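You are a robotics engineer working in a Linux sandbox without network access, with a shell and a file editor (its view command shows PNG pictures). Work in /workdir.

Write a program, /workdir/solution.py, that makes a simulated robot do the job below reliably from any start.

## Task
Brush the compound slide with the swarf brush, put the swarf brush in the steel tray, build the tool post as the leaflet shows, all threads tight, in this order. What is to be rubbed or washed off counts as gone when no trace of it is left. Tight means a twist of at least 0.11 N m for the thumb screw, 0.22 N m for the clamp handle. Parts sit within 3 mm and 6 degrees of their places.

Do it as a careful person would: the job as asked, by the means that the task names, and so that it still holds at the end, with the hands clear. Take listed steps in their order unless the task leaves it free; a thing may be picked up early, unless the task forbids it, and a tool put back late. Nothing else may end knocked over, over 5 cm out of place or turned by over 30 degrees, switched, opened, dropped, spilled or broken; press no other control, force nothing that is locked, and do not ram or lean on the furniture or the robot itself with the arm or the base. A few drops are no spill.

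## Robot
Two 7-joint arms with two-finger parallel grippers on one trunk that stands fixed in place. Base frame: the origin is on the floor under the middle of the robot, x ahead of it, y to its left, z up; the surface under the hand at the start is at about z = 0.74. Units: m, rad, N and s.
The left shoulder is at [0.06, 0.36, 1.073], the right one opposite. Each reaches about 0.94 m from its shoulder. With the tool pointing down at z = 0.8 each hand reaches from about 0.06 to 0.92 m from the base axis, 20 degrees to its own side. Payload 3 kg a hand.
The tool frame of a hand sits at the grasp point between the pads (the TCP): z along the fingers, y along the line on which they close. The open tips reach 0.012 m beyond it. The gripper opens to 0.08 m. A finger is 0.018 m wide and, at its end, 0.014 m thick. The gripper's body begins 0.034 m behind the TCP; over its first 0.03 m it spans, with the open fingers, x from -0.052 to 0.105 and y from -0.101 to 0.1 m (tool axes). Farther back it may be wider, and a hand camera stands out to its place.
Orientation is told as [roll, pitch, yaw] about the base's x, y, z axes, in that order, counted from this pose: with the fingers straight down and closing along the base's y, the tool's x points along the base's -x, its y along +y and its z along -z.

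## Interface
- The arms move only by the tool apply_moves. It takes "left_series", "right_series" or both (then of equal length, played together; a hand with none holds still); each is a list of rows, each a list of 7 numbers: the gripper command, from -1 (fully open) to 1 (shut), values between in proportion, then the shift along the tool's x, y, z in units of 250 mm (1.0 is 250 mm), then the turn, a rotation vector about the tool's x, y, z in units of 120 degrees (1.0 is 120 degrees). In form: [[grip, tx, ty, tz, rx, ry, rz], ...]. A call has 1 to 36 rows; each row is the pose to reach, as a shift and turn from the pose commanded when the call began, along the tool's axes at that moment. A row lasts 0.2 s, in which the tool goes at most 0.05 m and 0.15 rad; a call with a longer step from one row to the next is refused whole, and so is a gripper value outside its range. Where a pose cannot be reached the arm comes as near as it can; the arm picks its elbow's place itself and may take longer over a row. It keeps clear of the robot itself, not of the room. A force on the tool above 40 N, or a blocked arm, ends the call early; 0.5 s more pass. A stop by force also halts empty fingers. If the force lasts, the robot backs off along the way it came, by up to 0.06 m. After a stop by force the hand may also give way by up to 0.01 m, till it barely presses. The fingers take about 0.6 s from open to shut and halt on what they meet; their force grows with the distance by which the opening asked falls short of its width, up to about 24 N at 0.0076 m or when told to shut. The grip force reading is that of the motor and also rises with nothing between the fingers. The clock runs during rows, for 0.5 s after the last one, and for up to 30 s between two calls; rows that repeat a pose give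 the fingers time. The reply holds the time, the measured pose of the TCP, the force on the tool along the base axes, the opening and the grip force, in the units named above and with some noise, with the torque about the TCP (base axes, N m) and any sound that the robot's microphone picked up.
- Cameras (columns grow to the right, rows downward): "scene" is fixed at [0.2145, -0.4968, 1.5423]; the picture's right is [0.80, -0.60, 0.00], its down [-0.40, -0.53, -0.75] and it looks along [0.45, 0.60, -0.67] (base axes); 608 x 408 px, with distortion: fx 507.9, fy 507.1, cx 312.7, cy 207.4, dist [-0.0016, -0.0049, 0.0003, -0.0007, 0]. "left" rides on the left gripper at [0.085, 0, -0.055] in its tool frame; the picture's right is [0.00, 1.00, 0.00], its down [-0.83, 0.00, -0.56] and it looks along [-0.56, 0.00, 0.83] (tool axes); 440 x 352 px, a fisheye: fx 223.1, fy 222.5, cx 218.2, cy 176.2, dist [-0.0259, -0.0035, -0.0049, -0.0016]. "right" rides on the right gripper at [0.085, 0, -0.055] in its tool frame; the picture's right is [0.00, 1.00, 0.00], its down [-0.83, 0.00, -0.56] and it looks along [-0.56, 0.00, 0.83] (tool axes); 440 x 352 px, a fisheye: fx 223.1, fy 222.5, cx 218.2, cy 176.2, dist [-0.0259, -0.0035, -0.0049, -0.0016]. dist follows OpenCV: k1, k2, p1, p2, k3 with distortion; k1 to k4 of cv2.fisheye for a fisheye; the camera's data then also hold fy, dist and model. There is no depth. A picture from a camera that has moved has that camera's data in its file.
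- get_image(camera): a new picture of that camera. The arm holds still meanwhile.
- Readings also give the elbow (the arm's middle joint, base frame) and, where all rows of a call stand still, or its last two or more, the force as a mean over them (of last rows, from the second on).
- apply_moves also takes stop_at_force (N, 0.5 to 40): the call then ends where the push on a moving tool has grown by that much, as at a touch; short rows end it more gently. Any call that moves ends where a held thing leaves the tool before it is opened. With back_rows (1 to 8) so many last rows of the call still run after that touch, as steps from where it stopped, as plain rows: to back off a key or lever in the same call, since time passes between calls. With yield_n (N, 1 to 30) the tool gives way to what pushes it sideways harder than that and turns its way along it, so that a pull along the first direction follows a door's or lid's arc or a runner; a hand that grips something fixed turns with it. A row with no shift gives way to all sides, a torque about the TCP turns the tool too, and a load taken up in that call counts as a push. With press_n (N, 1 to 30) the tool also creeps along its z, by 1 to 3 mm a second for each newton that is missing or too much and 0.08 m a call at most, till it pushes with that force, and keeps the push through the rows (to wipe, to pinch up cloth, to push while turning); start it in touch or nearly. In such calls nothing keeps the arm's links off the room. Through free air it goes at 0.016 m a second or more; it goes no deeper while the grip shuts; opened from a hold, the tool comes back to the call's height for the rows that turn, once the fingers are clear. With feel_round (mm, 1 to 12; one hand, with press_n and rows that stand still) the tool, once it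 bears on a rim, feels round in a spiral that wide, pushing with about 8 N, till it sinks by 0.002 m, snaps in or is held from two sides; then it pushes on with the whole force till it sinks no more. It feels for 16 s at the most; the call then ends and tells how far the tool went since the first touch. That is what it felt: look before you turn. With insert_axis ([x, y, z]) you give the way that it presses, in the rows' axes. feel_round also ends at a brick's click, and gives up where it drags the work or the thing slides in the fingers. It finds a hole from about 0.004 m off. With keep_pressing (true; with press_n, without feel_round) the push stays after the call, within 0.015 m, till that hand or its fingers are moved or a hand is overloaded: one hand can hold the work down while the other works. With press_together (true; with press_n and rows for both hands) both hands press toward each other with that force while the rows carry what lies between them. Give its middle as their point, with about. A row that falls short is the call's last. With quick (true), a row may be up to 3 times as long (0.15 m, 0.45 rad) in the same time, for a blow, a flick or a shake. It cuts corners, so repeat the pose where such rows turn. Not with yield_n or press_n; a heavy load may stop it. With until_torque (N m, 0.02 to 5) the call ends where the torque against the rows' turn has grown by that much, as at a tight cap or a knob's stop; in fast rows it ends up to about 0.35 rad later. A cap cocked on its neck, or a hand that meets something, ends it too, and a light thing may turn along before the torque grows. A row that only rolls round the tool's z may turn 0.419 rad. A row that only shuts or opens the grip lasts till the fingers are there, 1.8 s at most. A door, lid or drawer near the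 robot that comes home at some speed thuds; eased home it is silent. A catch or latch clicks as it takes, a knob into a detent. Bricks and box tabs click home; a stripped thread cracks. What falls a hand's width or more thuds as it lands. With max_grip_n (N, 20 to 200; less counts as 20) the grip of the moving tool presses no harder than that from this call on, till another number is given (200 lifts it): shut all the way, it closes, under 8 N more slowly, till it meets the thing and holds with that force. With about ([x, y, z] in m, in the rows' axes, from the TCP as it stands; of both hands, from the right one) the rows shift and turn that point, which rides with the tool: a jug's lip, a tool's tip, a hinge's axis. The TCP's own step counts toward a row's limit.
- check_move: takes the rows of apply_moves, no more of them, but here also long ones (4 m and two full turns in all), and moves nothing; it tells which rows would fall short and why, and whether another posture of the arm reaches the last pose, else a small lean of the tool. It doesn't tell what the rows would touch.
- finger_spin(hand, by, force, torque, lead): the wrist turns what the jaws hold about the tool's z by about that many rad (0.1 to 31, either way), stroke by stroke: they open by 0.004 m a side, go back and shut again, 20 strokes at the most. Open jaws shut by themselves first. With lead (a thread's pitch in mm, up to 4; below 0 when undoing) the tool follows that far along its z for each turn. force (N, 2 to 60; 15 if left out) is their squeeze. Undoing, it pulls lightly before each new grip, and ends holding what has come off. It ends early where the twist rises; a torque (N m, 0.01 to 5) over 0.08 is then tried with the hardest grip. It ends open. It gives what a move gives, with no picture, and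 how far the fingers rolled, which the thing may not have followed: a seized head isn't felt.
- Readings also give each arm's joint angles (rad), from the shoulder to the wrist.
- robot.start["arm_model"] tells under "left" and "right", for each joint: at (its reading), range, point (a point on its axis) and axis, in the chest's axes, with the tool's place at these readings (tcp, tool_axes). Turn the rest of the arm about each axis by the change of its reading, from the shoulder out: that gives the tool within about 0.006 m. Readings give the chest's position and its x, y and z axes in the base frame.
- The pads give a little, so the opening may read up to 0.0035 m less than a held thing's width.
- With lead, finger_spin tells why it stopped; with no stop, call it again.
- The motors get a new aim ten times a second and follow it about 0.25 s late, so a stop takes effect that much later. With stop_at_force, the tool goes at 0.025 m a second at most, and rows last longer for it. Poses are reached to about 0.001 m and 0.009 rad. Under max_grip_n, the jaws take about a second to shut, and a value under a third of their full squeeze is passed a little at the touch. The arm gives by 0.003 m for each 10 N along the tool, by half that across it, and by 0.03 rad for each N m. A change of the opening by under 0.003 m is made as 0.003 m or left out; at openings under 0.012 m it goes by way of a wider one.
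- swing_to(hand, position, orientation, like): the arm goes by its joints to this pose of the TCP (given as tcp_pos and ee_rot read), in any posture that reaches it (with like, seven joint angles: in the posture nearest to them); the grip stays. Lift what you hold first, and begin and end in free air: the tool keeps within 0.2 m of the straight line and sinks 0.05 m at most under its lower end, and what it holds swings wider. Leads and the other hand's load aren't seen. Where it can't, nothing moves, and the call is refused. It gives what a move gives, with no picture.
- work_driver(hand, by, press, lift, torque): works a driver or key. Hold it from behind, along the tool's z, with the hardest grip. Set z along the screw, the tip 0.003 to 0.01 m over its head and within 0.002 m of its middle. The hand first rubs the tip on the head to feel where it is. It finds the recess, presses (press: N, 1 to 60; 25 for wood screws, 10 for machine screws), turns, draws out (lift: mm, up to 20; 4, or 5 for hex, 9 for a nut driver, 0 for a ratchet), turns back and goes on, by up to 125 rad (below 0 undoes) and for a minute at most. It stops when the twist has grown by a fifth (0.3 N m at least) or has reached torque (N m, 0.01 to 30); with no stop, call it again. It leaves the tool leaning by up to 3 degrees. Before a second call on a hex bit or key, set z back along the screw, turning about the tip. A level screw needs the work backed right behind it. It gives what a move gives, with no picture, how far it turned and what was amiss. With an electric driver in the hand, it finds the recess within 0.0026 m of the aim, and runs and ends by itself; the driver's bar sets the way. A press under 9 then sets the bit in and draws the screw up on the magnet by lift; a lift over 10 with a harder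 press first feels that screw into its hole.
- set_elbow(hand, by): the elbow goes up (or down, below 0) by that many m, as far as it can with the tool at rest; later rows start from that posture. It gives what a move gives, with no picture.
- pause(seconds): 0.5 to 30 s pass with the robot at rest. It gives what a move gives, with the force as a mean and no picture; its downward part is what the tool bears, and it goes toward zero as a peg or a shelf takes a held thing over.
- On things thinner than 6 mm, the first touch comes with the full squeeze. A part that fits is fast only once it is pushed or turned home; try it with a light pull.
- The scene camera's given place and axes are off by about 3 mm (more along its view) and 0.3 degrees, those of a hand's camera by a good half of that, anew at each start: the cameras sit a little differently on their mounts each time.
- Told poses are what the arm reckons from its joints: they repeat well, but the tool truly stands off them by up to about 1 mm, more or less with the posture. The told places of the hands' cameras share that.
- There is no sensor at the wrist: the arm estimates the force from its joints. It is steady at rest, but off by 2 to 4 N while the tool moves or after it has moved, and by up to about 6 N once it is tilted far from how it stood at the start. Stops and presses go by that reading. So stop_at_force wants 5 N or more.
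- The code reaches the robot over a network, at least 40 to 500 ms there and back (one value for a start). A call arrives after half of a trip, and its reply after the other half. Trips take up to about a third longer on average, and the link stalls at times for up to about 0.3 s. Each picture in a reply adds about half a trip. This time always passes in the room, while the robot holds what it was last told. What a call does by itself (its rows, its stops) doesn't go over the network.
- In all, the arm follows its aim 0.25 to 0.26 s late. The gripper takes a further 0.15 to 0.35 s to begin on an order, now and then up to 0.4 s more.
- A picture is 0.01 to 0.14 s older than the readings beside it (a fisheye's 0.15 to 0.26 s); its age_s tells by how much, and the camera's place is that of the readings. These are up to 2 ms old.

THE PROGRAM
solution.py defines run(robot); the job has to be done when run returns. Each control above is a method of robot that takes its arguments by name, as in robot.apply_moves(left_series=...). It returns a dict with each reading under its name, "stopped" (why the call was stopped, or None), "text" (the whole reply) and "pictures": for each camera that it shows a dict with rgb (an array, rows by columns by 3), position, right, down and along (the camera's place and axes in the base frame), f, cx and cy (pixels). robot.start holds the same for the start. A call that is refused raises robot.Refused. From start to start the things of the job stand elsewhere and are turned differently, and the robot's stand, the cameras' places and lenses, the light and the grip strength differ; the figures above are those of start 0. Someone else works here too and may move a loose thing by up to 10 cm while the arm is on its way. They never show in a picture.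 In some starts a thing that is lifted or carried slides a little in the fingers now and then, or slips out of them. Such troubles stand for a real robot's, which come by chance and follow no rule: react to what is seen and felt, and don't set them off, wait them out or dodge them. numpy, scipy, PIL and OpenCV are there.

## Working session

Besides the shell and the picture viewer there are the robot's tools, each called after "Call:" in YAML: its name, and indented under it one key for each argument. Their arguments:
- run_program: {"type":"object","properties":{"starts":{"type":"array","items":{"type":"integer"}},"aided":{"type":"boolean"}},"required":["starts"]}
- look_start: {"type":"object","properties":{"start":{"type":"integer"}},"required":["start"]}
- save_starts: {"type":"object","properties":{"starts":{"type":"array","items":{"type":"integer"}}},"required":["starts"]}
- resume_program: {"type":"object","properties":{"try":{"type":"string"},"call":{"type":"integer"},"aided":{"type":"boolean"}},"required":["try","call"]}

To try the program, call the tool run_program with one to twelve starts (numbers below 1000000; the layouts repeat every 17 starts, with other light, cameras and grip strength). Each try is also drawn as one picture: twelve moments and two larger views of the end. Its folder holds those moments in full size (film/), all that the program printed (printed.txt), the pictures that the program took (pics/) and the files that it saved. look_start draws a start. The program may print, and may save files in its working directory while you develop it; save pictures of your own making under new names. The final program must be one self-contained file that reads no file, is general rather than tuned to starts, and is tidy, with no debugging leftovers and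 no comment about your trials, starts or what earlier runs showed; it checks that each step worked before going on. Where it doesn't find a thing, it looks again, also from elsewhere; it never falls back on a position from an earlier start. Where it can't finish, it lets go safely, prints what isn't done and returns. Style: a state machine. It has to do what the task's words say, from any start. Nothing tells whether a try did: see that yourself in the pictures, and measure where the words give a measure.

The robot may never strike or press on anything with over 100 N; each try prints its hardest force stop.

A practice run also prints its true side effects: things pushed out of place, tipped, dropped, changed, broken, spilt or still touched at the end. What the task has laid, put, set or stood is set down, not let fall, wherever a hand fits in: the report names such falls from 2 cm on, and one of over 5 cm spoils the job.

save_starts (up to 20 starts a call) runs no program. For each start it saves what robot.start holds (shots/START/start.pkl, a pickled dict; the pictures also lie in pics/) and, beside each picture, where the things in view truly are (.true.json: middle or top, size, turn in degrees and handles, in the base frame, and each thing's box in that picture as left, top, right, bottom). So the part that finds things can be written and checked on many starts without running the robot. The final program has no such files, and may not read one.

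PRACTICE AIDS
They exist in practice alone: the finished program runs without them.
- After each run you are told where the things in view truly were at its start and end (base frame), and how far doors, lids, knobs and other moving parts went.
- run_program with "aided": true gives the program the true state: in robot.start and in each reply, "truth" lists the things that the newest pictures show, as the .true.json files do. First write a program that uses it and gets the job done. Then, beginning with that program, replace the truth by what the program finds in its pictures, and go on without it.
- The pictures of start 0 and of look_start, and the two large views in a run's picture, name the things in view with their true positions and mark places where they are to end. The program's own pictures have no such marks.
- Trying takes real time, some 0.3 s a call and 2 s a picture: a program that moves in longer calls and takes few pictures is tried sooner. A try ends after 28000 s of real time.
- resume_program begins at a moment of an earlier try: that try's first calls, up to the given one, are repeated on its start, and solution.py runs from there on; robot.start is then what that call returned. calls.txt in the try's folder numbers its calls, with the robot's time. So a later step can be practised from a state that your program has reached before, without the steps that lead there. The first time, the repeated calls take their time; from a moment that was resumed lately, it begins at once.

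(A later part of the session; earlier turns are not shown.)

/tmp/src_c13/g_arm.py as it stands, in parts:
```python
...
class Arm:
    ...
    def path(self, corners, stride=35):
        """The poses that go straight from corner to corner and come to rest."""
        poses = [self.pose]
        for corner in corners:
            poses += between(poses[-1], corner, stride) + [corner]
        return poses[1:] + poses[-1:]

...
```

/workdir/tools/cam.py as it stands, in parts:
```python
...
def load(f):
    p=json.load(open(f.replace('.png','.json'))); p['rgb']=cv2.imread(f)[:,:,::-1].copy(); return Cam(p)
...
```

```bash
cd /workdir; for r in runs/03[2-9]* runs/04*; do if [ -f $r/log.txt ] && grep -q "lever" $r/log.txt; then echo "== $r"; grep -h "lever\|REL 6\|turned.*past [0-9-]\{1,3\}\." $r/log.txt | tail -9 | cut -c1-130; fi; done
```

```text
== runs/036_start43
[801 2119s] REL 6 fit past 135.0 carrier -90.0
[905 2394s] turned 137.88 past 21.98
[905 2394s] REL 6 run_down past 20.0 carrier -90.0
[913 2416s] lever True 6.79 twist 0.09 [-0.4 -0.3  0.2] [-0.2 -1.8  0.7]
[916 2421s] lever True 13.66 twist 0.26 [-0.7  0.4 -0.1] [-0.1 -3.5 -0.8]
[919 2427s] lever True 20.9 twist 0.29 [-0.3  0.9  1.1] [ 0.8 -3.2  0.1]
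[922 2432s] lever False 25.29 twist 0.01 [ 1.  -3.3  0.1] [ 0.  -3.7  0.8]
[926 2437s] turned 20.22 past 42.2
[926 2437s] REL 6 clamp past 41.0 carrier -90.0
== runs/036_start44
[752 1756s] REL 6 fit past 60.0 carrier -90.0
[851 1987s] turned 140.35 past 23.57
[851 1987s] REL 6 run_down past 24.0 carrier -90.0
[859 2008s] lever True 6.97 twist 0.18 [-2.4  3.4  0.9] [-0.8  1.3  1.6]
[862 2013s] lever True 13.87 twist 0.27 [-1.5  4.9  3.1] [1.2 1.9 1.5]
[865 2018s] lever True 20.52 twist 0.47 [-2.4  7.6  2.2] [0.7 1.6 1.2]
[869 2023s] turned 15.93 past 39.5
[869 2023s] REL 6 clamp past 40.0 carrier -90.0
== runs/036_start65
[912 2097s] REL 6 fit past 75.0 carrier -90.0
[1009 2319s] turned 132.54 past 26.74
[1009 2319s] REL 6 run_down past 26.0 carrier -90.0
[1017 2340s] lever True 7.25 twist 0.26 [-2.7  0.7  0.5] [ 1.2 -0.8  0.7]
[1020 2344s] lever True 13.92 twist 0.37 [-4.6  0.5  0.6] [-0.1 -2.9 -0.3]
[1024 2349s] turned 10.37 past 37.11
[1024 2349s] REL 6 clamp past 38.0 carrier -90.0
== runs/037_start43
[785 2089s] REL 6 fit past 135.0 carrier -90.0
[880 2334s] turned 130.29 past 23.45
[880 2334s] REL 6 run_down past 24.0 carrier -90.0
[888 2361s] lever True 33.34 twist 0.7 [1.2 7.3 1.2] [ 1.  -2.8  1.5]
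[892 2366s] turned 26.05 past 49.5
[892 2366s] REL 6 clamp past 50.0 carrier -90.0
== runs/037_start50
[789 2050s] REL 6 fit past 75.0 carrier -90.0
[886 2293s] turned 127.97 past 24.76
[886 2293s] REL 6 run_down past 24.0 carrier -90.0
[894 2319s] lever False 29.27 twist 0.04 [-0.1  1.8 -1.7] [-0.3  1.1 -1.7]
[898 2324s] turned 23.47 past 48.23
[898 2324s] REL 6 clamp past 48.0 carrier -90.0
== runs/037_start51
[751 1879s] REL 6 fit past 60.0 carrier -90.0
[848 2120s] turned 144.02 past 26.66
[848 2120s] REL 6 run_down past 23.0 carrier -90.0
[856 2146s] lever True 30.07 twist 0.72 [-1.   9.6 -1.4] [ 1.2 -0.3 -1. ]
[860 2152s] turned 23.47 past 50.13
[860 2152s] REL 6 clamp past 49.0 carrier -90.0
== runs/037_start53
[792 2026s] REL 6 fit past 90.0 carrier -90.0
[878 2250s] turned 180.07 past -87.33
[889 2279s] turned 114.18 past 26.85
[889 2279s] REL 6 run_down past 25.0 carrier -90.0
[897 2307s] lever True 29.86 twist 0.74 [-5.9  8.4  1.6] [-0.1 -0.8  0.8]
[901 2312s] turned 23.41 past 50.26
[901 2312s] REL 6 clamp past 50.0 carrier -90.0
== runs/037_start54
[845 2259s] REL 6 fit past -180.0 carrier -90.0
[929 2468s] turned 179.81 past 0.35
[940 2493s] turned 25.3 past 25.65
[940 2493s] REL 6 run_down past 25.0 carrier -90.0
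[947 2512s] lever False 23.26 twist -0.01 [-2.3  0.8 -1.6] [-2.4  0.8 -1.6]
[951 2518s] turned 19.77 past 45.42
[958 2534s] lever False 8.76 twist 0.07 [-2.9  2.3 -0.8] [-2.   1.8 -1. ]
[962 2539s] turned 4.27 past 49.68
[962 2539s] REL 6 clamp past 49.0 carrier -90.0
== runs/042_start59
[737 1801s] REL 6 fit past 60.0 carrier -90.0
[834 2028s] turned 133.86 past -0.24
[834 2028s] REL 6 run_down past -1.0 carrier -90.0
[945 2267s] lever True 56.92 twist 0.69 [-2.7 10.6  0.9] [1.3 1.4 1.1]
[949 2272s] turned 49.61 past 49.38
[949 2272s] REL 6 clamp past 48.0 carrier -90.0
== runs/042_start62
[747 1828s] REL 6 fit past 75.0 carrier -90.0
[843 2051s] turned 106.13 past 0.9
[843 2051s] REL 6 run_down past 1.0 carrier -90.0
[874 2123s] lever True 56.02 twist 0.36 [-0.8 -3.1  5. ] [1.6 1.5 4.1]
[878 2128s] turned 52.34 past 53.25
[878 2128s] REL 6 clamp past 52.0 carrier -90.0
== runs/044_start59
[1570 3489s] REL 6 fit past 75.0 carrier -90.0
[1719 3825s] turned 48.78 past -96.65
[1729 3848s] REL 6 run_down past 46.0 carrier -90.0
[1871 4141s] lever False 8.43 twist 0.15 [-1.9  1.1  0.1] [-0.1 -0.4  0. ]
[1882 4162s] lever False 12.74 twist 0.06 [-0.3 -0.4 -0.4] [ 0.7 -1.  -0.6]
[1893 4182s] lever False 7.49 twist 0.24 [ 0.4  3.5 -0.3] [ 0.1 -0.2 -0.3]
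[1897 4187s] REL 6 clamp past 54.0 carrier -90.0
== runs/044_start74
[2242 5008s] REL 6 run_down past -3.0 carrier -147.0
[2331 5189s] lever True 53.27 twist 0.42 [-0.7  5.4  1.5] [ 0.5 -0.5  1.1]
[2383 5301s] lever True 53.67 twist 0.01 [ 0.1 -0.4  2.1] [ 0.  -0.6  1.9]
[2389 5309s] turned -39.55 past -36.21
[2397 5338s] lever True 93.28 twist -0.03 [ 0.5 -0.5  1. ] [ 1.6 -1.5  1.5]
[2442 5437s] lever True 30.34 twist 0.0 [-1.1 -2.   2.1] [-1.  -1.6  1.7]
[2446 5442s] turned 23.97 past -12.23
[2455 5473s] lever True 69.16 twist 0.01 [-3.   0.7  1. ] [-2.9  0.8  0.8]
[2461 5482s] turned 255.34 past 243.1
```

```bash
cd /workdir; cat tools/at.py; cat src/b*; ls runs/044_start74/film
```

```text
"""at.py run call... : the pictures taken at these calls -> view/a.png (middle part, enlarged)"""
import sys,glob,os,cv2,numpy as np
run=sys.argv[1]; fs=sorted(glob.glob(f'/workdir/runs/{run}/pics/*.png'),key=lambda f:int(os.path.basename(f).split('_')[0])); fs=[f for f in fs if 'scene' not in f]
calls=[0,0]+[(int(l.split()[0])) for l in open(f'/workdir/runs/{run}/calls.txt') if 'get_image' in l]
if len(sys.argv)==2: print(*[f"{c}{f.split('_')[-1][0]}" for c,f in zip(calls,fs)]); sys.exit()
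ims=[]
for c in map(int,sys.argv[2:]):
    im=cv2.resize(cv2.imread(fs[calls.index(c)])[96:256,138:298],(320,320),interpolation=cv2.INTER_CUBIC); cv2.putText(im,str(c),(2,14),0,0.5,(255,255,255),1); ims.append(im)
while len(ims)%4: ims.append(ims[0]*0)
cv2.imwrite('/workdir/view/a.png',np.vstack([np.hstack(ims[i:i+4]) for i in range(0,len(ims),4)]))


# ---------------------------------------------------------------- the things of the job

@dataclass(eq=False)
class Kind:
    """The build of one sort of thing, in its own frame: z up when it stands as it is meant to.

    It rests on a flat top at the tilts in rests, and may be met at those in leans; a tilt is about y, or a
    pair about y and x. It looks the same again after a turn of repeat about z, which is 0 for round things.
    """
    name: str
    shapes: list
    spacing: float = 3.0
    rests: tuple = (0,)
    leans: tuple = ()
    repeat: float = 360

    @cached_property
    def creases(self):
        """The sharp edges, without those where a shape runs flush into another of its look."""
        kept = []
        for shape in self.shapes:
            rows, alike = shape.creases(self.spacing), [other for other in self.shapes if other.look == shape.look]
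            points, _, first, second = rows.transpose(1, 0, 2)
            ahead, left, right = (np.min([other.distance(points + 0.3 * way) for other in alike], 0) < 0
                                  for way in (first + second, first - second, second - first))
            kept.append(rows[ahead | ~(left | right) | (dot(first, second) > 0.5)])
        return np.concatenate(kept)

    @cached_property
    def skin(self):
        """Surface points, their normals and the look at each."""
        patches = [shape.skin(self.spacing) for shape in self.shapes]
        looks = np.concatenate([shape.looks_at(rows[:, 0]) for shape, rows in zip(self.shapes, patches)])
        points, normals = np.concatenate(patches).transpose(1, 0, 2)
        bare = np.min([shape.distance(points + 0.3 * unit(normals)) for shape in self.shapes], 0) > 0
        return points[bare], normals[bare], looks[bare]

    @cached_property
    def radius(self):
        return max(norm(shape.corners()).max() for shape in self.shapes)


@dataclass(eq=False)
class Thing:
    kind: Kind
    pose: np.ndarray

    @property
    def place(self):
        return self.pose[:3, 3]

    def shapes(self):
        return [shape.moved(self.pose) for shape in self.kind.shapes]

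    def outline(self, eye):
        """Rows of point, tangent and two normals along all lines that may show as edges."""
        eye = point_in(inv(self.pose), eye)
        rows = np.concatenate([self.kind.creases] + [s.limbs(eye, self.kind.spacing) for s in self.kind.shapes])
        rows = rows @ self.pose[:3, :3].T
        rows[:, 0] += self.place
        return rows


def board_shapes():
    shapes = [block((-140, 140), (-360, 360), (-15, 0), 'board'),
              block((-99, -71), (-125.6, 34.4), (0, 15.5), 'fixture', [(*at, 4.1) for at in RACK_HOLES]),
              block((-99, -71), (-169.6, -141.6), (0, 7.5), 'fixture', [(*PIN_STAND, 4.2)]),
              post((0, 9), 5.7, 'fixture', at=HANDLE_PEG)]
    shapes += [post((0, 8), 5.1, 'fixture', at=at) for at in PEGS]
    for x, y in itertools.product((-1, 1), repeat=2):
        shapes += [block((25 + 14 * x, 25 + 44 * x), (-10.3 + 74 * y, -10.3 + 84 * y), (0, 5.5), 'fixture'),
                   block((25 + 34 * x, 25 + 44 * x), (-10.3 + 54 * y, -10.3 + 74 * y), (0, 5.5), 'fixture')]
    for (x, y), along in itertools.product(((35, 231.5), (40, -200.3)), (-25, 25)):
        shapes.append(block((x + along - 4, x + along + 4), (y - 13, y + 13), (0, 7), 'fixture'))
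    return shapes + [block((-105.5, -64.5), (y - 4, y + 4), (0, 6), 'fixture') for y in (122, 227)]


def turning_tool(colour):
    return Kind(f'{colour} tool', [block((-52, 44), (-6, 6), (-6, 6), colour),
                                   block((44, 56), (-5, 6), (-6, 5), 'tip')], 4)


RACK_HOLES = [(-85, 20.4), (-85, -23.6), (-85, -67.6), (-85, -111.6)]
PIN_STAND = (-85, -155.6)
PEGS = [(-85, -205.6), (-85, -257.8), (-85, -312.6)]
HANDLE_PEG = (21.3, -275.2)
HANDLE_BALL = (70, 0, 26)
PIN_HOLE = (-19, -19)
SCREW_HOLES = [(22.5, 22.5), (-22.5, -22.5), (22.5, -22.5), (-22.5, 22.5)]
TABLE_TOP = -15

TABLE = Kind('table', [block((-200, 400), (-800, 800), (-50, TABLE_TOP), 'table')], 50)
LEAFLET = Kind('leaflet', [block((-211, 211), (0, 302), (-2, 0), 'paper').moved(foot @ turn('x', 62))
                           for foot in (turn('z', -90), shift(284) @ turn('z', 90))], 12)
BOARD = Kind('board', board_shapes(), 7)
TRAY = Kind('tray', [block((-136, 136), (-37, 37), (0, 4), 'tray')]
            + [block((-130, 130), (34 * side, 37 * side), (4, 18), 'tray') for side in (-1, 1)]
            + [block((133 * side, 136 * side), (-31, 31), (4, 18), 'tray') for side in (-1, 1)], 8, repeat=180)
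SLIDE = Kind('compound slide', [
    block((-105, 45), (-35, 35), (-13, 0), 'slide', [(*PIN_HOLE, 4.2)]),
    block((-101, 41), (-30.5, 30.5), (-26, -13), 'dark'),
    post((0, 70.5), 6, 'chrome'),
    rod((-105, 0, -12), (-121.5, 0, -12), 12, 'chrome'),
    block((-135, -129), (-29, 29), (-16.5, -7.5), 'chrome'),
    rod((-135, 22.3, -12), (-165, 22.3, -12), 4, 'chrome')], 5)
BRUSH = Kind('swarf brush', [
    block((-104, 6), (-4.6, 4.6), (-5, 5), 'green'),
    *flanks([(-104, 4.6), (-86, 9.7), (-41, 7), (-13, 8.2), (6, 17.6)], (-5, 5), 'green'),
    block((6, 19), (-17.6, 17.6), (-5, 5), 'green'),
    block((19, 46), (-18.5, 18.5), (-7, 7), 'ferrule'),
    block((46, 98), (-18, 18), (-6, 6), 'bristle')], 4)
PIN = Kind('index pin', [post((-10.5, 10.5), 3.6, 'chrome')], 1.6, (0, 90), (45,), 0)
SLEEVE = Kind('centre sleeve', [post((-20.5, 20.5), 9.6, 'brass', 6.4)], 3, (0, 90), (25, 65), 0)
TURRET = Kind('tool turret', [
    block((-29, 29), (-29, 29), (7, 21), 'dark', [(0, 0, 10.1)] + [(*at, 4) for at in SCREW_HOLES]),
    block((-16, 16), (-16, 16), (-10, 7), 'dark'),
    block((-29, 29), (-29, 29), (-21, -10), 'dark', [(0, 0, 10.1)])],
    4, (0,), (15,), 90)
TOOLS = RED_TOOL, BLUE_TOOL = turning_tool('red'), turning_tool('blue')
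SCREW = Kind('thumb screw', [post((-5.6, 5.4), 8.7, 'chrome'), post((-35.5, -5.6), 3.6, 'dark')],
             2.5, (0, 80.2, 180), (25, 50, 65, 95, 110), 0)
WASHER = Kind('thrust washer', [post((-1.7, 1.7), 12.8, 'brass', 6.1)], 2.5, (0,), (25, 50), 0)
COLLAR = Kind('spacing collar', [post((-6.8, 6.8), 11.6, 'chrome', 6.3)], 2.5, (0, 90), (22, 45, 68), 0)
HANDLE = Kind('clamp handle', [
    post((-18, 0), 13.7, 'dark'),
    post((0, 18), 12.1, 'dark'),
    rod((12, 0, 10.9), (62, 0, 23.2), 3.4, 'chrome'),
    ball(HANDLE_BALL, 9.7, 'dark')], 3, (), (5, 40, 165, (0, 90), (0, -90), (-9, 90), (-9, -90), (0, 135), (0, -135)))
LEVER = Kind('lever of the clamp handle', HANDLE.shapes)
LYING = ((3, 90), (3, -90))
REVERSIBLE = (PIN, SLEEVE, WASHER, COLLAR)

# Where the board's holes, pegs and bars hold things.
STANDS = {SCREW: [shift(*at, 36) for at in RACK_HOLES], PIN: [shift(*PIN_STAND, 10.5)],
          SLEEVE: [shift(*PEGS[0], 20.5)], WASHER: [shift(*PEGS[1], 8.6)], COLLAR: [shift(*PEGS[2], 7)],
          HANDLE: [shift(*HANDLE_PEG, 19)], BRUSH: [shift(-85, 156, 13.5) @ turn('z', -90)]}
00_0s.png
01_105s.png
02_280s.png
03_554s.png
04_946s.png
05_1447s.png
06_1983s.png
07_3006s.png
08_3512s.png
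09_4105s.png
10_5046s.png
11_5846s.png
```

```bash
cd /workdir; python3 tools/at.py 044_start74 | tr ' ' '\n' | awk '{n=$1+0; if(n>2300 && n<2410) printf "%s ", $1}'; python3 - <<'E'
import cv2,numpy as np
a=cv2.imread('/workdir/runs/044_start74/film/00_0s.png');b=cv2.imread('/workdir/runs/044_start74/film/10_5046s.png');c=cv2.imread('/workdir/runs/044_start74/film/11_5846s.png')
print(a.shape)
cv2.imwrite('/workdir/view/a.png',np.hstack([a,c]))
E
```

```text
2305l 2307l 2309l 2320l 2322l 2324l 2335l 2338l 2340l 2345l 2347l 2349l 2352l 2354l 2356l 2361r 2363r 2365r 2368r 2372r 2374r 2389l 2401l 2406l 2408l (400, 640, 3)
```

View /workdir/view/a.png

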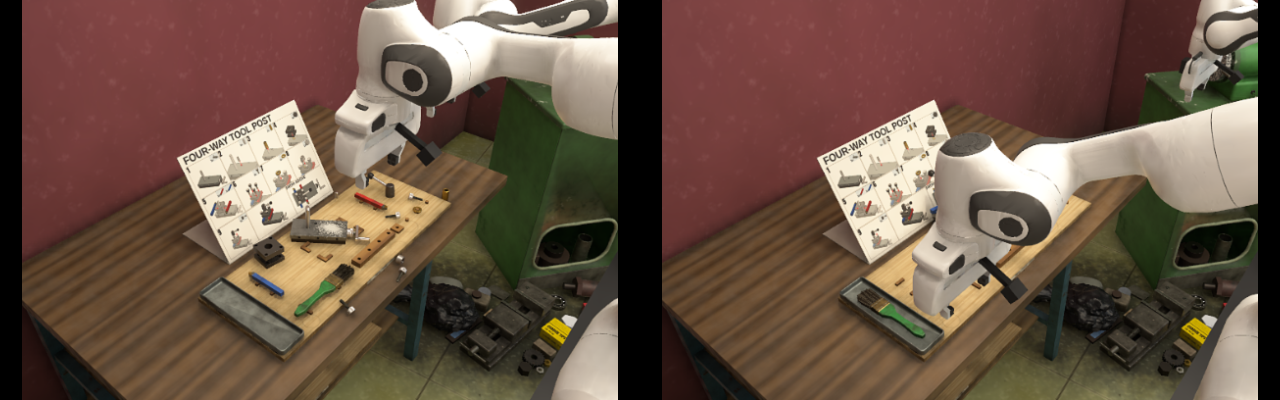

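```bash
cd /workdir; python3 - <<'E'
import sys,glob,os,cv2,numpy as np
run='044_start74'; fs=sorted(glob.glob(f'/workdir/runs/{run}/pics/*.png'),key=lambda f:int(os.path.basename(f).split('_')[0])); fs=[f for f in fs if 'scene' not in f]
calls=[0,0]+[(int(l.split()[0])) for l in open(f'/workdir/runs/{run}/calls.txt') if 'get_image' in l]
ims=[]
for c in (2320,2322,2324,2335,2389,2401):
    im=cv2.imread(fs[calls.index(c)]); cv2.putText(im,str(c),(2,14),0,0.5,(255,255,255),1); ims.append(im)
cv2.imwrite('/workdir/view/a.png',np.vstack([np.hstack(ims[i:i+3]) for i in (0,3)]))
E
sed -n 2325,2336p runs/044_start74/calls.txt | cut -c1-400
```

```text
2325 5170.2 s apply_moves
2326 5173.2 s apply_moves
2327 5174.4 s apply_moves
2328 5177.5 s apply_moves
2329 5178.9 s apply_moves
2330 5186.7 s apply_moves
2331 5188.9 s apply_moves
2332 5189.9 s apply_moves
2333 5191.5 s apply_moves
2334 5193.6 s apply_moves
2335 5193.7 s get_image
2336 5195.5 s apply_moves
```

View /workdir/view/a.png

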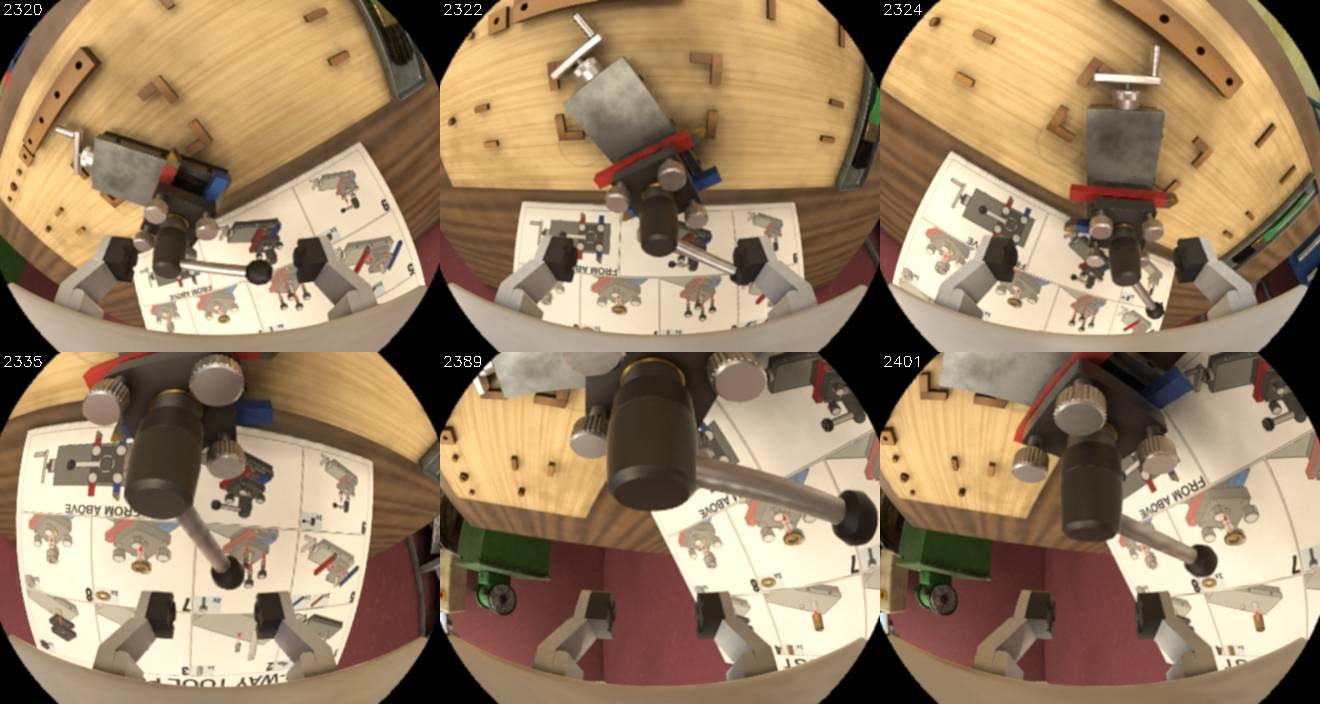

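```bash
cd /workdir; cat src/g*; cat tools/hooks.py
```

```text
# ---------------------------------------------------------------- the arms

TOUCH = 6.5


def pose_of(position, axes):
    pose = shift(*np.array(position) * 1000)
    pose[:3, :3] = Rotation.from_matrix(np.transpose(axes)).as_matrix()
    return pose


class Chain:
    """An arm's joints, to tell beforehand what it reaches and where its wrist will be."""

    def __init__(self, model, chest):
        self.at, (self.low, self.high) = np.array(model['at']), np.array(model['range']).T
        self.points = apply(chest, np.array(model['point']) * 1000)
        self.axes = unit(np.array(model['axis'])) @ chest[:3, :3].T
        self.tool = chest @ pose_of(model['tcp'], model['tool_axes'])

    def forward(self, joints):
        """For each row of joint angles: the tool's pose, and the points and axes of the joints."""
        turned, moved, points, axes = np.tile(np.eye(3), (len(joints), 1, 1)), 0, [], []
        for point, axis, angle in zip(self.points, self.axes, (joints - self.at).T[:, :, None, None]):
            points.append(turned @ point + moved)
            axes.append(turned @ axis)
            cross = np.cross(np.eye(3), axis)
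            turned = turned @ (np.eye(3) + np.sin(angle) * cross + (1 - np.cos(angle)) * (cross @ cross))
            moved = points[-1] - turned @ point
        poses = np.tile(np.eye(4), (len(joints), 1, 1))
        poses[:, :3, :3], poses[:, :3, 3] = turned, moved
        return poses @ self.tool, np.stack(points, 1), np.stack(axes, 1)

    def solve(self, poses):
        """Joint angles with the elbow up for each pose, and their strain: 0 at ease, infinite out of reach."""
        def bearing(vectors):
            return np.arctan2(vectors[..., 1], vectors[..., 0])

        joints = np.tile(self.at * (1, 0, 0, 0, 0, 0, 1) + (0, 0.8, 0, 1.3, 0, 1.0, 0), (len(poses), 1))
        swing = bearing(poses[:, :3, 3] - self.points[0]) - bearing(self.tool[:3, 3] - self.points[0])
        roll = bearing(poses[:, :2, 0] + poses[:, 1::-1, 1] * (-1, 1)) - bearing(self.tool[:3, 0])
        joints[:, 0] += swing * self.axes[0, 2]
        joints[:, 6] += (roll - swing) * self.axes[6, 2]
        for elbow_play in [0] * 6 + [0.4] * 8:
            reached, points, axes = self.forward(joints)
            turning = np.cross(reached[:, :3, :3], poses[:, :3, :3], axis=1).sum(2) / 2
            error, play = np.c_[(poses - reached)[:, :3, 3] / 300, turning], np.array([1, 1, elbow_play, 1, 1, 1, 1])
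            slopes = np.dstack([np.cross(axes, reached[:, None, :3, 3] - points) / 300, axes]) * play[:, None]
            stiffness = slopes @ np.swapaxes(slopes, 1, 2) + 3e-4 * np.eye(7)
            step = np.linalg.solve(stiffness, slopes @ error[..., None])[..., 0] * play
            joints += step / np.maximum(np.abs(step).max(1, keepdims=True) / 0.5, 1)
            joints[:, 3] = np.maximum(joints[:, 3], 0.58)
        middle = (self.low[6] + self.high[6]) / 2
        joints[:, 6] = (joints[:, 6] - middle + np.pi) % (2 * np.pi) + middle - np.pi
        room = np.minimum(joints - self.low, self.high - joints).min(1)
        strain = np.maximum(0.6 - room, 0) * 1.5 + np.maximum(0.95 - joints[:, 3], 0) * 5
        return joints, np.where((norm(error) < 0.002) & (room > 0.15), strain, np.inf)

    def wrist_points(self, joints):
        """Points round the underside of the wrist and the forearm."""
        _, points, axes = self.forward(joints)
        elbow, wrist, flange = points[:, 3], points[:, 4], points[:, 6]
        behind = flange + axes[:, 6] * dot(wrist - flange, axes[:, 6])[:, None]
        middles = np.stack([behind, wrist, 0.75 * wrist + 0.25 * elbow, (wrist + elbow) / 2], 1)
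        shell = np.vstack([-UP] + [circle(1, 0.55) * np.sin(slope) - UP * np.cos(slope) for slope in (0.6, 1.1)])
        return (middles[:, :, None] + 62 * shell).reshape(len(joints), -1, 3)


def between(start, end, stride):
    """Poses after start up to end, at most a stride and a slight turn apart."""
    step = step_between(start, end)
    count = int(max(norm(step[:3]) / stride, norm(step[3:]) / 0.12)) + 1
    return [nudged(start, step * (i + 1) / count) for i in range(count)]


class Arm:
    """One arm with its readings, its camera and the thing that it holds."""

    def __init__(self, robot, side):
        self.robot, self.side, start = robot, side, robot.start
        self.chain = Chain(start['arm_model'][side], pose_of(start['chest position'], start['chest axes']))
        self.lens = Lens(start['pictures'][side])
        self.offset, self.pads = np.eye(4), np.zeros(3)
        self.load = self.grasped = self.hold = self.width = self.square = self.aim = None
        self.read(start)
        self.asked = min(self.opening, WIDE_OPEN)
        self.mount = inv(self.told) @ self.view(start['pictures'][side]).told

    def read(self, reply):
        position, angles, self.joints, self.force, opening = (
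            np.array(reply[f'{self.side}_{name}']) for name in ('tcp_pos', 'ee_rot', 'joint angles', 'force', 'opening'))
        self.told = pose_of(position, (Rotation.from_euler('xyz', angles).as_matrix() * (-1, 1, -1)).T)
        self.opening, self.stopped, self.text = float(opening) * 1000, reply['stopped'], reply['text']
        if self.aim is None or self.stopped or 'is now the measured' in self.text or 'out of reach' in self.text:
            self.aim = self.told
        if self.load:
            self.load.pose = self.pose @ self.hold

    @property
    def pose(self):
        """Where the fingers truly are."""
        return self.told @ self.offset

    def view(self, picture=None):
        picture = picture or self.robot.get_image(camera=self.side)['pictures'][self.side]
        return View(picture, self.lens, Thing(hand_kind(self.opening), self.pose))

    def play(self, poses, openings=(), **options):
        """Go through the poses and any openings, one to a row; tell whether nothing stopped the arm.

        Rows count from the commanded pose, which is reckoned along and drawn toward the readings in free moves.
        """
        poses, openings = list(poses), iter(openings)
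        while poses:
            rows, start = [], self.aim
            while poses and len(rows) < 36:
                step = step_between(np.eye(4), inv(start) @ poses[0] @ inv(self.offset))
                if rows and norm(step[3:]) > 2.9:
                    break
                self.asked = next(openings, self.asked)
                rows.append([1 - 2 * self.asked / WIDE_OPEN, *step[:3] / 250, *step[3:] / np.radians(120)])
                self.aim = poses.pop(0) @ inv(self.offset)
            try:
                self.read(self.robot.apply_moves(**{f'{self.side}_series': np.array(rows).tolist()}, **options))
            except self.robot.Refused as refusal:
                self.aim = start
                raise Setback(f'a move was refused: {refusal}') from refusal
            if self.stopped or poses and 'out of reach' in self.text:
                return False
        if not options:
            lag = step_between(self.aim, self.told)
            trace('   lag', lag) if norm(lag[:3]) > 2.5 else None
            self.aim = nudged(self.aim, lag * np.repeat([1 - 1.2 / max(norm(lag[:3]), 1.7), 0.3], 3))
        return True

    def short_of(self, pose):
        return norm((self.pose - pose)[:3, 3])

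    def follow(self, poses, slack=4, openings=()):
        """Go through the poses, and make sure of ending within the slack of the last."""
        free = self.play(poses, openings)
        if free and slack < self.short_of(poses[-1]) < 20:
            free = self.play(self.path(poses[-1:]))
        if not free or self.short_of(poses[-1]) > slack:
            raise Setback(f'the {self.side} arm was held up: {self.stopped or "it fell short"}')

    def path(self, corners, stride=35):
        """The poses that go straight from corner to corner and come to rest."""
        poses = [self.pose]
        for corner in corners:
            poses += between(poses[-1], corner, stride) + [corner]
        return poses[1:] + poses[-1:]

    def move(self, *corners, stride=35, slack=4):
        self.follow(self.path(corners, stride), slack)

    def feel(self, goal, stride, force=TOUCH):
        """Go slowly toward the goal, but stop at a touch; tell whether there was none."""
        return self.play(self.path([goal], stride), stop_at_force=force)

    def rest(self, rows=3, **options):
        self.play([self.aim @ self.offset] * rows, **options)

    def set_opening(self, opening):
        self.asked = float(np.clip(opening, 0, WIDE_OPEN))
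        self.rest(2)

    def holds(self, width):
        """Whether the shut fingers stand as they do on a thing of this width, which dents the pads a little."""
        return width - 3.5 < self.opening < width + 0.3

    def points(self):
        """Points all round the hand and its load, in the tool frame."""
        points = [BODY_POINTS, finger_points(min(self.opening, self.asked), max(self.opening, self.asked))]
        if self.load:
            points.append(apply(self.hold, self.load.kind.skin[0][thinned(len(self.load.kind.skin[0]), 200)]))
        return np.vstack(points)

    def clear_heights(self, poses, terrain, margin=12):
        """The height for each pose from which on hand and load pass over everything by more than the margin."""
        points = apply(poses, self.points())
        return poses[..., 2, 3] + (terrain.height(points, margin) - points[..., 2]).max(-1) + margin + 2

    def raised(self, pose, terrain, least=0):
        """The pose raised by the least given, and further if it takes that to be clear of everything."""
        return shift(z=max(self.clear_heights(pose, terrain) - pose[2, 3], least)) @ pose

    def vantage(self, points, terrain):
        """A pose, tilted as the hand is now, from which its camera sees the points well past fingers and load."""
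        middle, eye = points.mean(0), self.mount[:3, 3]
        aim = point_in(self.pose @ self.mount, 150 * UP)
        places = spread_over(range(-120, 121, 20), range(-120, 121, 20), 0, range(-90, 91, 45))
        poses = shift(*middle) @ places @ shift(*-aim) @ self.pose
        poses[:, 2, 3] = np.maximum(poses[:, 2, 3], self.clear_heights(poses, terrain))
        rays = apply(inv(poses), points) - eye
        pixels = self.lens.project(rays @ self.mount[:3, :3])
        shown = sample(self.lens.usable.astype(np.float32), pixels + 0.1 * (pixels - self.lens.centre)) > 0.99
        for shape in hand_kind(self.opening).shapes + Thing(self.load.kind, self.hold).shapes():
            near, far = replace(shape, half=shape.half + 4).span(eye, unit(rays))
            shown &= (near > far) | (far < 0)
        back = point_in(poses, eye)[:, None] - points
        for way in (10, 20, 30, 45, 60):
            passing = points + way * unit(back)
            shown &= terrain.height(passing) < passing[..., 2]
        merit = shown.mean(1) ** 6 * (150 / norm(rays) * np.sqrt(np.clip(unit(back)[..., 2], 0, 0.8))).mean(1)
        return poses[np.argmax(merit - 0.1 * self.chain.solve(poses)[1])]

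    def mind_elbow(self, terrain):
        """Bring the elbow back up, high above the bench, if it has wandered far aside."""
        pose = shift(z=70) @ self.raised(self.pose, terrain)
        told = pose @ inv(self.offset)
        (joints,), (strain,) = self.chain.solve(told[None])
        if abs(joints[2] - self.joints[2]) < 0.6 or np.isinf(strain):
            return
        self.move(pose, slack=40)
        angles = Rotation.from_matrix(told[:3, :3] * (-1, 1, -1)).as_euler('xyz')
        trace('elbow', self.joints, joints)
        with suppress(self.robot.Refused):
            self.read(self.robot.swing_to(hand=self.side, position=(told[:3, 3] / 1000).tolist(),
                                          orientation=angles.tolist(), like=joints.tolist()))
            self.aim = self.told
            trace('swung', self.joints, self.short_of(pose))

    def travel(self, goal, terrain, slack=4):
        """Up, over and down to the goal, climbing no sooner than need be and turning the way that the joints allow."""
        self.mind_elbow(terrain)
        (joints,), _ = self.chain.solve(goal[None])
        shares = np.linspace(0, 1, 61)[:, None]
        path = self.chain.forward(self.joints + shares * (joints - self.joints))[0]
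        path[:, :3, 3] = self.pose[:3, 3] + shares * (goal - self.pose)[:3, 3]
        path[0], path[-1] = self.pose, goal
        needed, gone = self.clear_heights(path, terrain), norm((path - self.pose)[:, :2, 3])
        climb = np.minimum((needed - np.maximum(gone - 25, 0)).max() + gone, needed.max())
        path[:, 2, 3] = np.maximum(path[:, 2, 3], climb)
        steps = np.array([step_between(*pair) for pair in zip(path, path[1:])])
        stride = 22 if self.load else 40
        rows = np.r_[0, np.maximum(norm(steps[:, :3]) / stride, norm(steps[:, 3:]) / 0.13).cumsum()]
        marks = np.interp(np.linspace(0, rows[-1], int(rows[-1]) + 2)[1:], rows, np.arange(61)).clip(0, 59.999)
        over = [nudged(path[int(mark)], steps[int(mark)] * (mark % 1)) for mark in marks]
        up, down = between(self.pose, path[0], 25), between(path[-1], goal, 30)
        self.follow(up + up[-1:] + over + over[-1:] + down + [goal] * 2, slack)


# ================= development hooks (not part of the final program)
import pickle, time, os, sys, traceback
np.set_printoptions(precision=2, suppress=True, linewidth=200)
_log = open('log.txt', 'w'); _D = dict(n=0, t=0.0, truth=[], seen=0, t0=time.time())
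def trace(*a):
    if isinstance(a[0], str) and a[0] == 'SETBACK' and not isinstance(a[1], Setback): a += ('BUG', traceback.format_exc())
    print(f"[{_D['n']} {_D['t']:.0f}s]", *[np.round(x, 2) if isinstance(x, (np.ndarray, float)) else x for x in a], file=_log, flush=True)
def offered(*a): pass
_SW = []
def swarfed(light, band):
    _SW.append(np.vstack([np.exp(light) * 1.5, 128 + band * 900]).clip(0, 255).astype(np.uint8)); cv2.imwrite('sw.png', np.hstack(_SW))
def notes(text): return ' | '.join(l for l in text.split('\n') if not l.startswith(('left_', 'right_', 'chest', 'time')) and 'joints allow' not in l)[:300]
_NAMES = {'steel tray': 'tray', 'blue turning tool': 'blue tool', 'red turning tool': 'red tool'}
_MID = {'thumb screw': (0, 0, -15), 'compound slide': (-60, 0, 22.3), 'tray': (0, 0, 9), 'swarf brush': (-30, 0, 0), 'blue tool': (3, 0, 0), 'red tool': (3, 0, 0), 'clamp handle': (33, 0, 9)}
def _true(t):
    c = point_in(t.pose, _MID.get(t.kind.name, (0, 0, 0))); best = None
    for x in _D['truth']:
        if _NAMES.get(x['name'], x['name']) == t.kind.name and 'centre' in x:
            e = c - np.array(x['centre']) * 1000
            if best is None or norm(e) < norm(best[0]): best = (e, x)
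    return '' if best is None else f"err {best[0].round(1)} tilt {angle_between(t.pose[:3, 2], UP):.0f}/{best[1].get('tilt')} yaw {heading(t.pose):.0f}/{best[1].get('yaw')} z {best[1]['centre'][2]} {best[1].get('now', '')}"
def truth_of(arm, t): return ''
def seen(tag, views, things, scene):
    ims = []
    for v in views[:4]:
        c = v.project(things[0].place); half = int(np.clip(things[0].kind.radius * 1.3 * 223 / norm(v.eye - things[0].place), 40, 130)); s = 160 / half
        M = np.array([[s, 0, -(c[0] - half) * s], [0, s, -(c[1] - half) * s]])
        im = cv2.warpAffine(v.rgb.astype(np.uint8), M, (320, 320), flags=cv2.INTER_CUBIC)
        for t in things:
            for u in v.project(find_edges(v, t, scene + things, 2).points) @ M[:, :2].T + M[:, 2]: cv2.circle(im, (int(u[0] * 8), int(u[1] * 8)), 6, (0, 255, 255), -1, cv2.LINE_AA, 3)
        ims.append(im)
    cv2.imwrite(f"v{_D['n']:04d}_{tag}_{things[0].kind.name.split()[-1]}_{_D['seen']}.png", np.hstack(ims)[:, :, ::-1]); _D['seen'] += 1
    if _D['truth']: trace('     truth', things[0].kind.name, _true(things[0]))
_view = Arm.view; _meta = open('views.pkl', 'wb')
def _logged_view(arm, picture=None):
    v = _view(arm, picture)
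    pickle.dump(dict(n=_D['n'], side=arm.side, told=v.told, rgb=cv2.imencode('.png', v.rgb.round().astype(np.uint8))[1], hand=arm.pose, opening=arm.opening, hold=arm.hold, load=arm.load and arm.load.kind.name, lens=arm.lens.pose, truth=_D['truth']), _meta); _meta.flush()
    return v
Arm.view = _logged_view
class _Spy:
    def __init__(s, robot): s.robot, s.start, s.Refused = robot, robot.start, robot.Refused
    def __getattr__(s, name):
        def call(**k):
            r = getattr(s.robot, name)(**k); _D['n'] += 1; _D['t'] = r.get('time', _D['t']) or _D['t']
            if name == 'get_image' and r.get('truth'): _D['truth'] = r['truth']['things'] if isinstance(r['truth'], dict) else r['truth']
            if name != 'get_image' and (any(w in r['text'] for w in ('out of reach', 'other arm', 'sound', 'heard', 'microphone')) or r['stopped'] and 'stop_at_force' not in k and 'feel_round' not in k): trace('   !!', r['stopped'], notes(r['text']))
            return r
        return call
_SHARED = {f'k{k.name}': k for k in globals().copy().values() if isinstance(k, Kind)} | {f's{i}': s for i, s in enumerate(SEATS)}
class _P(pickle.Pickler):
    def persistent_id(s, o):
        if isinstance(o, _Spy): return 'robot'
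        return next((n for n, x in _SHARED.items() if x is o), None) if isinstance(o, (Kind, Seat)) else None
    def reducer_override(s, o):
        if isinstance(o, type) and o.__name__ in globals() and globals()[o.__name__] is o and o.__module__ == __name__: return eval, (f'__import__("builtins")._G["{o.__name__}"]',)
        return NotImplemented
import builtins; builtins._G = globals()
def enter(job, state):
    trace('====', state.name, (job.step.seat.kind.name if job.step and job.step.seat else ''), f"real {time.time() - _D['t0']:.0f}s")
    with open(f"state{_D['n']:04d}.pkl", 'wb') as f: _P(f).dump((job.__dict__, state.name))
def run(robot):
    spy = _Spy(robot)
    try:
        if RESUME:
            u = pickle.Unpickler(open(RESUME, 'rb')); u.persistent_load = lambda n: spy if n == 'robot' else _SHARED[n]
            job = Job.__new__(Job); d, name = u.load(); job.__dict__.update(d); _D['n'] = int(RESUME[-8:-4]); vars(job.bench).setdefault('mirages', [])
            Job.orient = lambda self: State[name]; globals().get('experiment', Job.run)(job)
        else: Job(spy).run()
    except Exception:
        trace(traceback.format_exc()); raise
    trace('END', f"real {time.time() - _D['t0']:.0f}s")
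```

```bash
cd /workdir; export OMP_NUM_THREADS=1 OPENBLAS_NUM_THREADS=1; ls runs/044_start74 | grep -v "^v\|^state"; cat tools/walk.py; cat > /tmp/tw.py <<'E'
import pickle,sys,numpy as np
for run in sys.argv[1:]:
    f=open(f'/workdir/runs/{run}/views.pkl','rb'); out=[]; last=None
    log=[l for l in open(f'/workdir/runs/{run}/log.txt') if '====' in l]
    marks=[(int(l[1:].split()[0]),' '.join(l.split()[3:-2])) for l in log]
    while True:
        try: v=pickle.load(f)
        except Exception: break
        t={x['name']:x for x in v['truth'] or []}
        if 'tool turret' in t and 'compound slide' in t and t['tool turret']['centre'][2]>0.8 and t['tool turret']['centre'][2]<0.804:
            r=(t['tool turret']['yaw']-t['compound slide']['yaw']+45)%90-45
            st=[m for n,m in marks if n<v['n']][-1].split(); st=st[0][:5]+':'+st[-1][:4]
            if r!=last: out.append(f"{v['n']}{st}={r:.0f}")
            last=r
    print(run,*out)
E
python3 /tmp/tw.py 037_start43 037_start50 037_start51 037_start53 037_start54 036_start43 036_start44 036_start65 042_start59 042_start62 2>&1 | cut -c1-900
```

```text
calls.txt
film
film.png
log.txt
pics
printed.txt
solution.py
sw.png
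"""walk.py run... : true poses of the tools in the turret's frame, whenever they change"""
import sys, pickle, re, numpy as np
for run in sys.argv[1:]:
    states = [(int(m[1]), m[2]) for m in re.finditer(r'\[(\d+) \S+ ==== (.*?) real', open(f'/workdir/runs/{run}/log.txt').read())]
    f = open(f'/workdir/runs/{run}/views.pkl', 'rb'); last = None; print('==', run); rows = {}
    while True:
        try: v = pickle.load(f)
        except EOFError: break
        T = {x['name']: x for x in v['truth'] or []}
        if not all(k in T for k in ('tool turret', 'red turning tool', 'blue turning tool')) or T['blue turning tool']['centre'][2] != 0.798: continue
        t = T['tool turret']; out = []
        ref = T.get('compound slide', {'yaw': np.nan})['yaw']
        b = T['blue turning tool']; a0 = b['yaw'] + (t['yaw'] - b['yaw'] + 45) % 90 - 45; a = np.radians(a0 + 90)
        for k in ('red turning tool', 'blue turning tool'):
            d = (np.array(T[k]['centre']) - t['centre'])[:2] * 1000
            out += [abs(d @ (np.cos(a), np.sin(a))) - 3, abs(d @ (-np.sin(a), np.cos(a))) - 22.5, (T[k]['yaw'] - t['yaw'] + 45) % 90 - 45]
        s = [s for s in states if s[0] < v['n']][-1]
        rows[s] = f"red along {out[0]:.1f} out {out[1]:.1f} yaw {out[2]:.0f} | blue {out[3]:.1f} {out[4]:.1f} {out[5]:.0f} | turret {(t['yaw'] - ref + 45) % 90 - 45:.0f}"
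    for s, r in rows.items(): print(s[0], s[1][:22].ljust(22), r)
037_start43 138FIT:turr=0 321SCREW:scre=-3 426SCREW:scre=-7 574FIT:scre=-6 636TIGHT:scre=-7 707ALIGN:turr=0
037_start50 137FIT:turr=0 328SCREW:scre=-2 383FIT:scre=-1 431SCREW:scre=-6 533SCREW:scre=-7 553FIT:scre=-6 604SCREW:scre=-7 622TIGHT:scre=-6 639TIGHT:scre=-7 673TIGHT:scre=-8 691ALIGN:turr=-1 801RUN_D:hand=0 898CLAMP:hand=-1
037_start51 168FIT:turr=0 315SCREW:scre=-2 383FIT:scre=-1 431SCREW:scre=-6 525SCREW:scre=-7 675ALIGN:turr=0
037_start53 229FIT:turr=0 250FIT:tool=-2 357SCREW:scre=-5 488SCREW:scre=-7 717ALIGN:turr=0
037_start54 138FIT:turr=0 361SCREW:scre=-5 509SCREW:scre=-7 556FIT:scre=-6 612SCREW:scre=-7 632FIT:scre=-6 680SCREW:scre=-7 767ALIGN:turr=0
036_start43 139FIT:turr=0 319SCREW:scre=-2 418SCREW:scre=-7 510SCREW:scre=-6 574SCREW:scre=-7 591TIGHT:scre=-4 615TIGHT:scre=-3 665ALIGN:turr=0
036_start44 147FIT:turr=0 331SCREW:scre=-3 436SCREW:scre=-7 490FIT:scre=-6 536SCREW:scre=-7 565FIT:scre=-6 613SCREW:scre=-7 629TIGHT:scre=-5 645TIGHT:scre=3 661TIGHT:scre=4 677TIGHT:scre=3
036_start65 231FIT:turr=0 358SCREW:scre=-2 444SCREW:scre=-7 529FIT:scre=-6 577SCREW:scre=-7 614FIT:scre=-6 664SCREW:scre=-7 680TIGHT:scre=-3 696TIGHT:scre=0 712TIGHT:scre=1 783TIGHT:scre=-4 802ALIGN:turr=-1
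042_start59 167FIT:turr=0 245FIT:scre=1 293SCREW:scre=-2 376SCREW:scre=-7 403FIT:scre=-6 458SCREW:scre=-7 687FIT:wash=-6 853ALIGN:turr=-4 949CLAMP:hand=-5
042_start62 142FIT:turr=0 266SCREW:scre=-3 354SCREW:scre=-6 447SCREW:scre=-7 481FIT:scre=-6 527SCREW:scre=-7 656TIGHT:scre=-8 673TIGHT:scre=-7 862ALIGN:turr=-3
```

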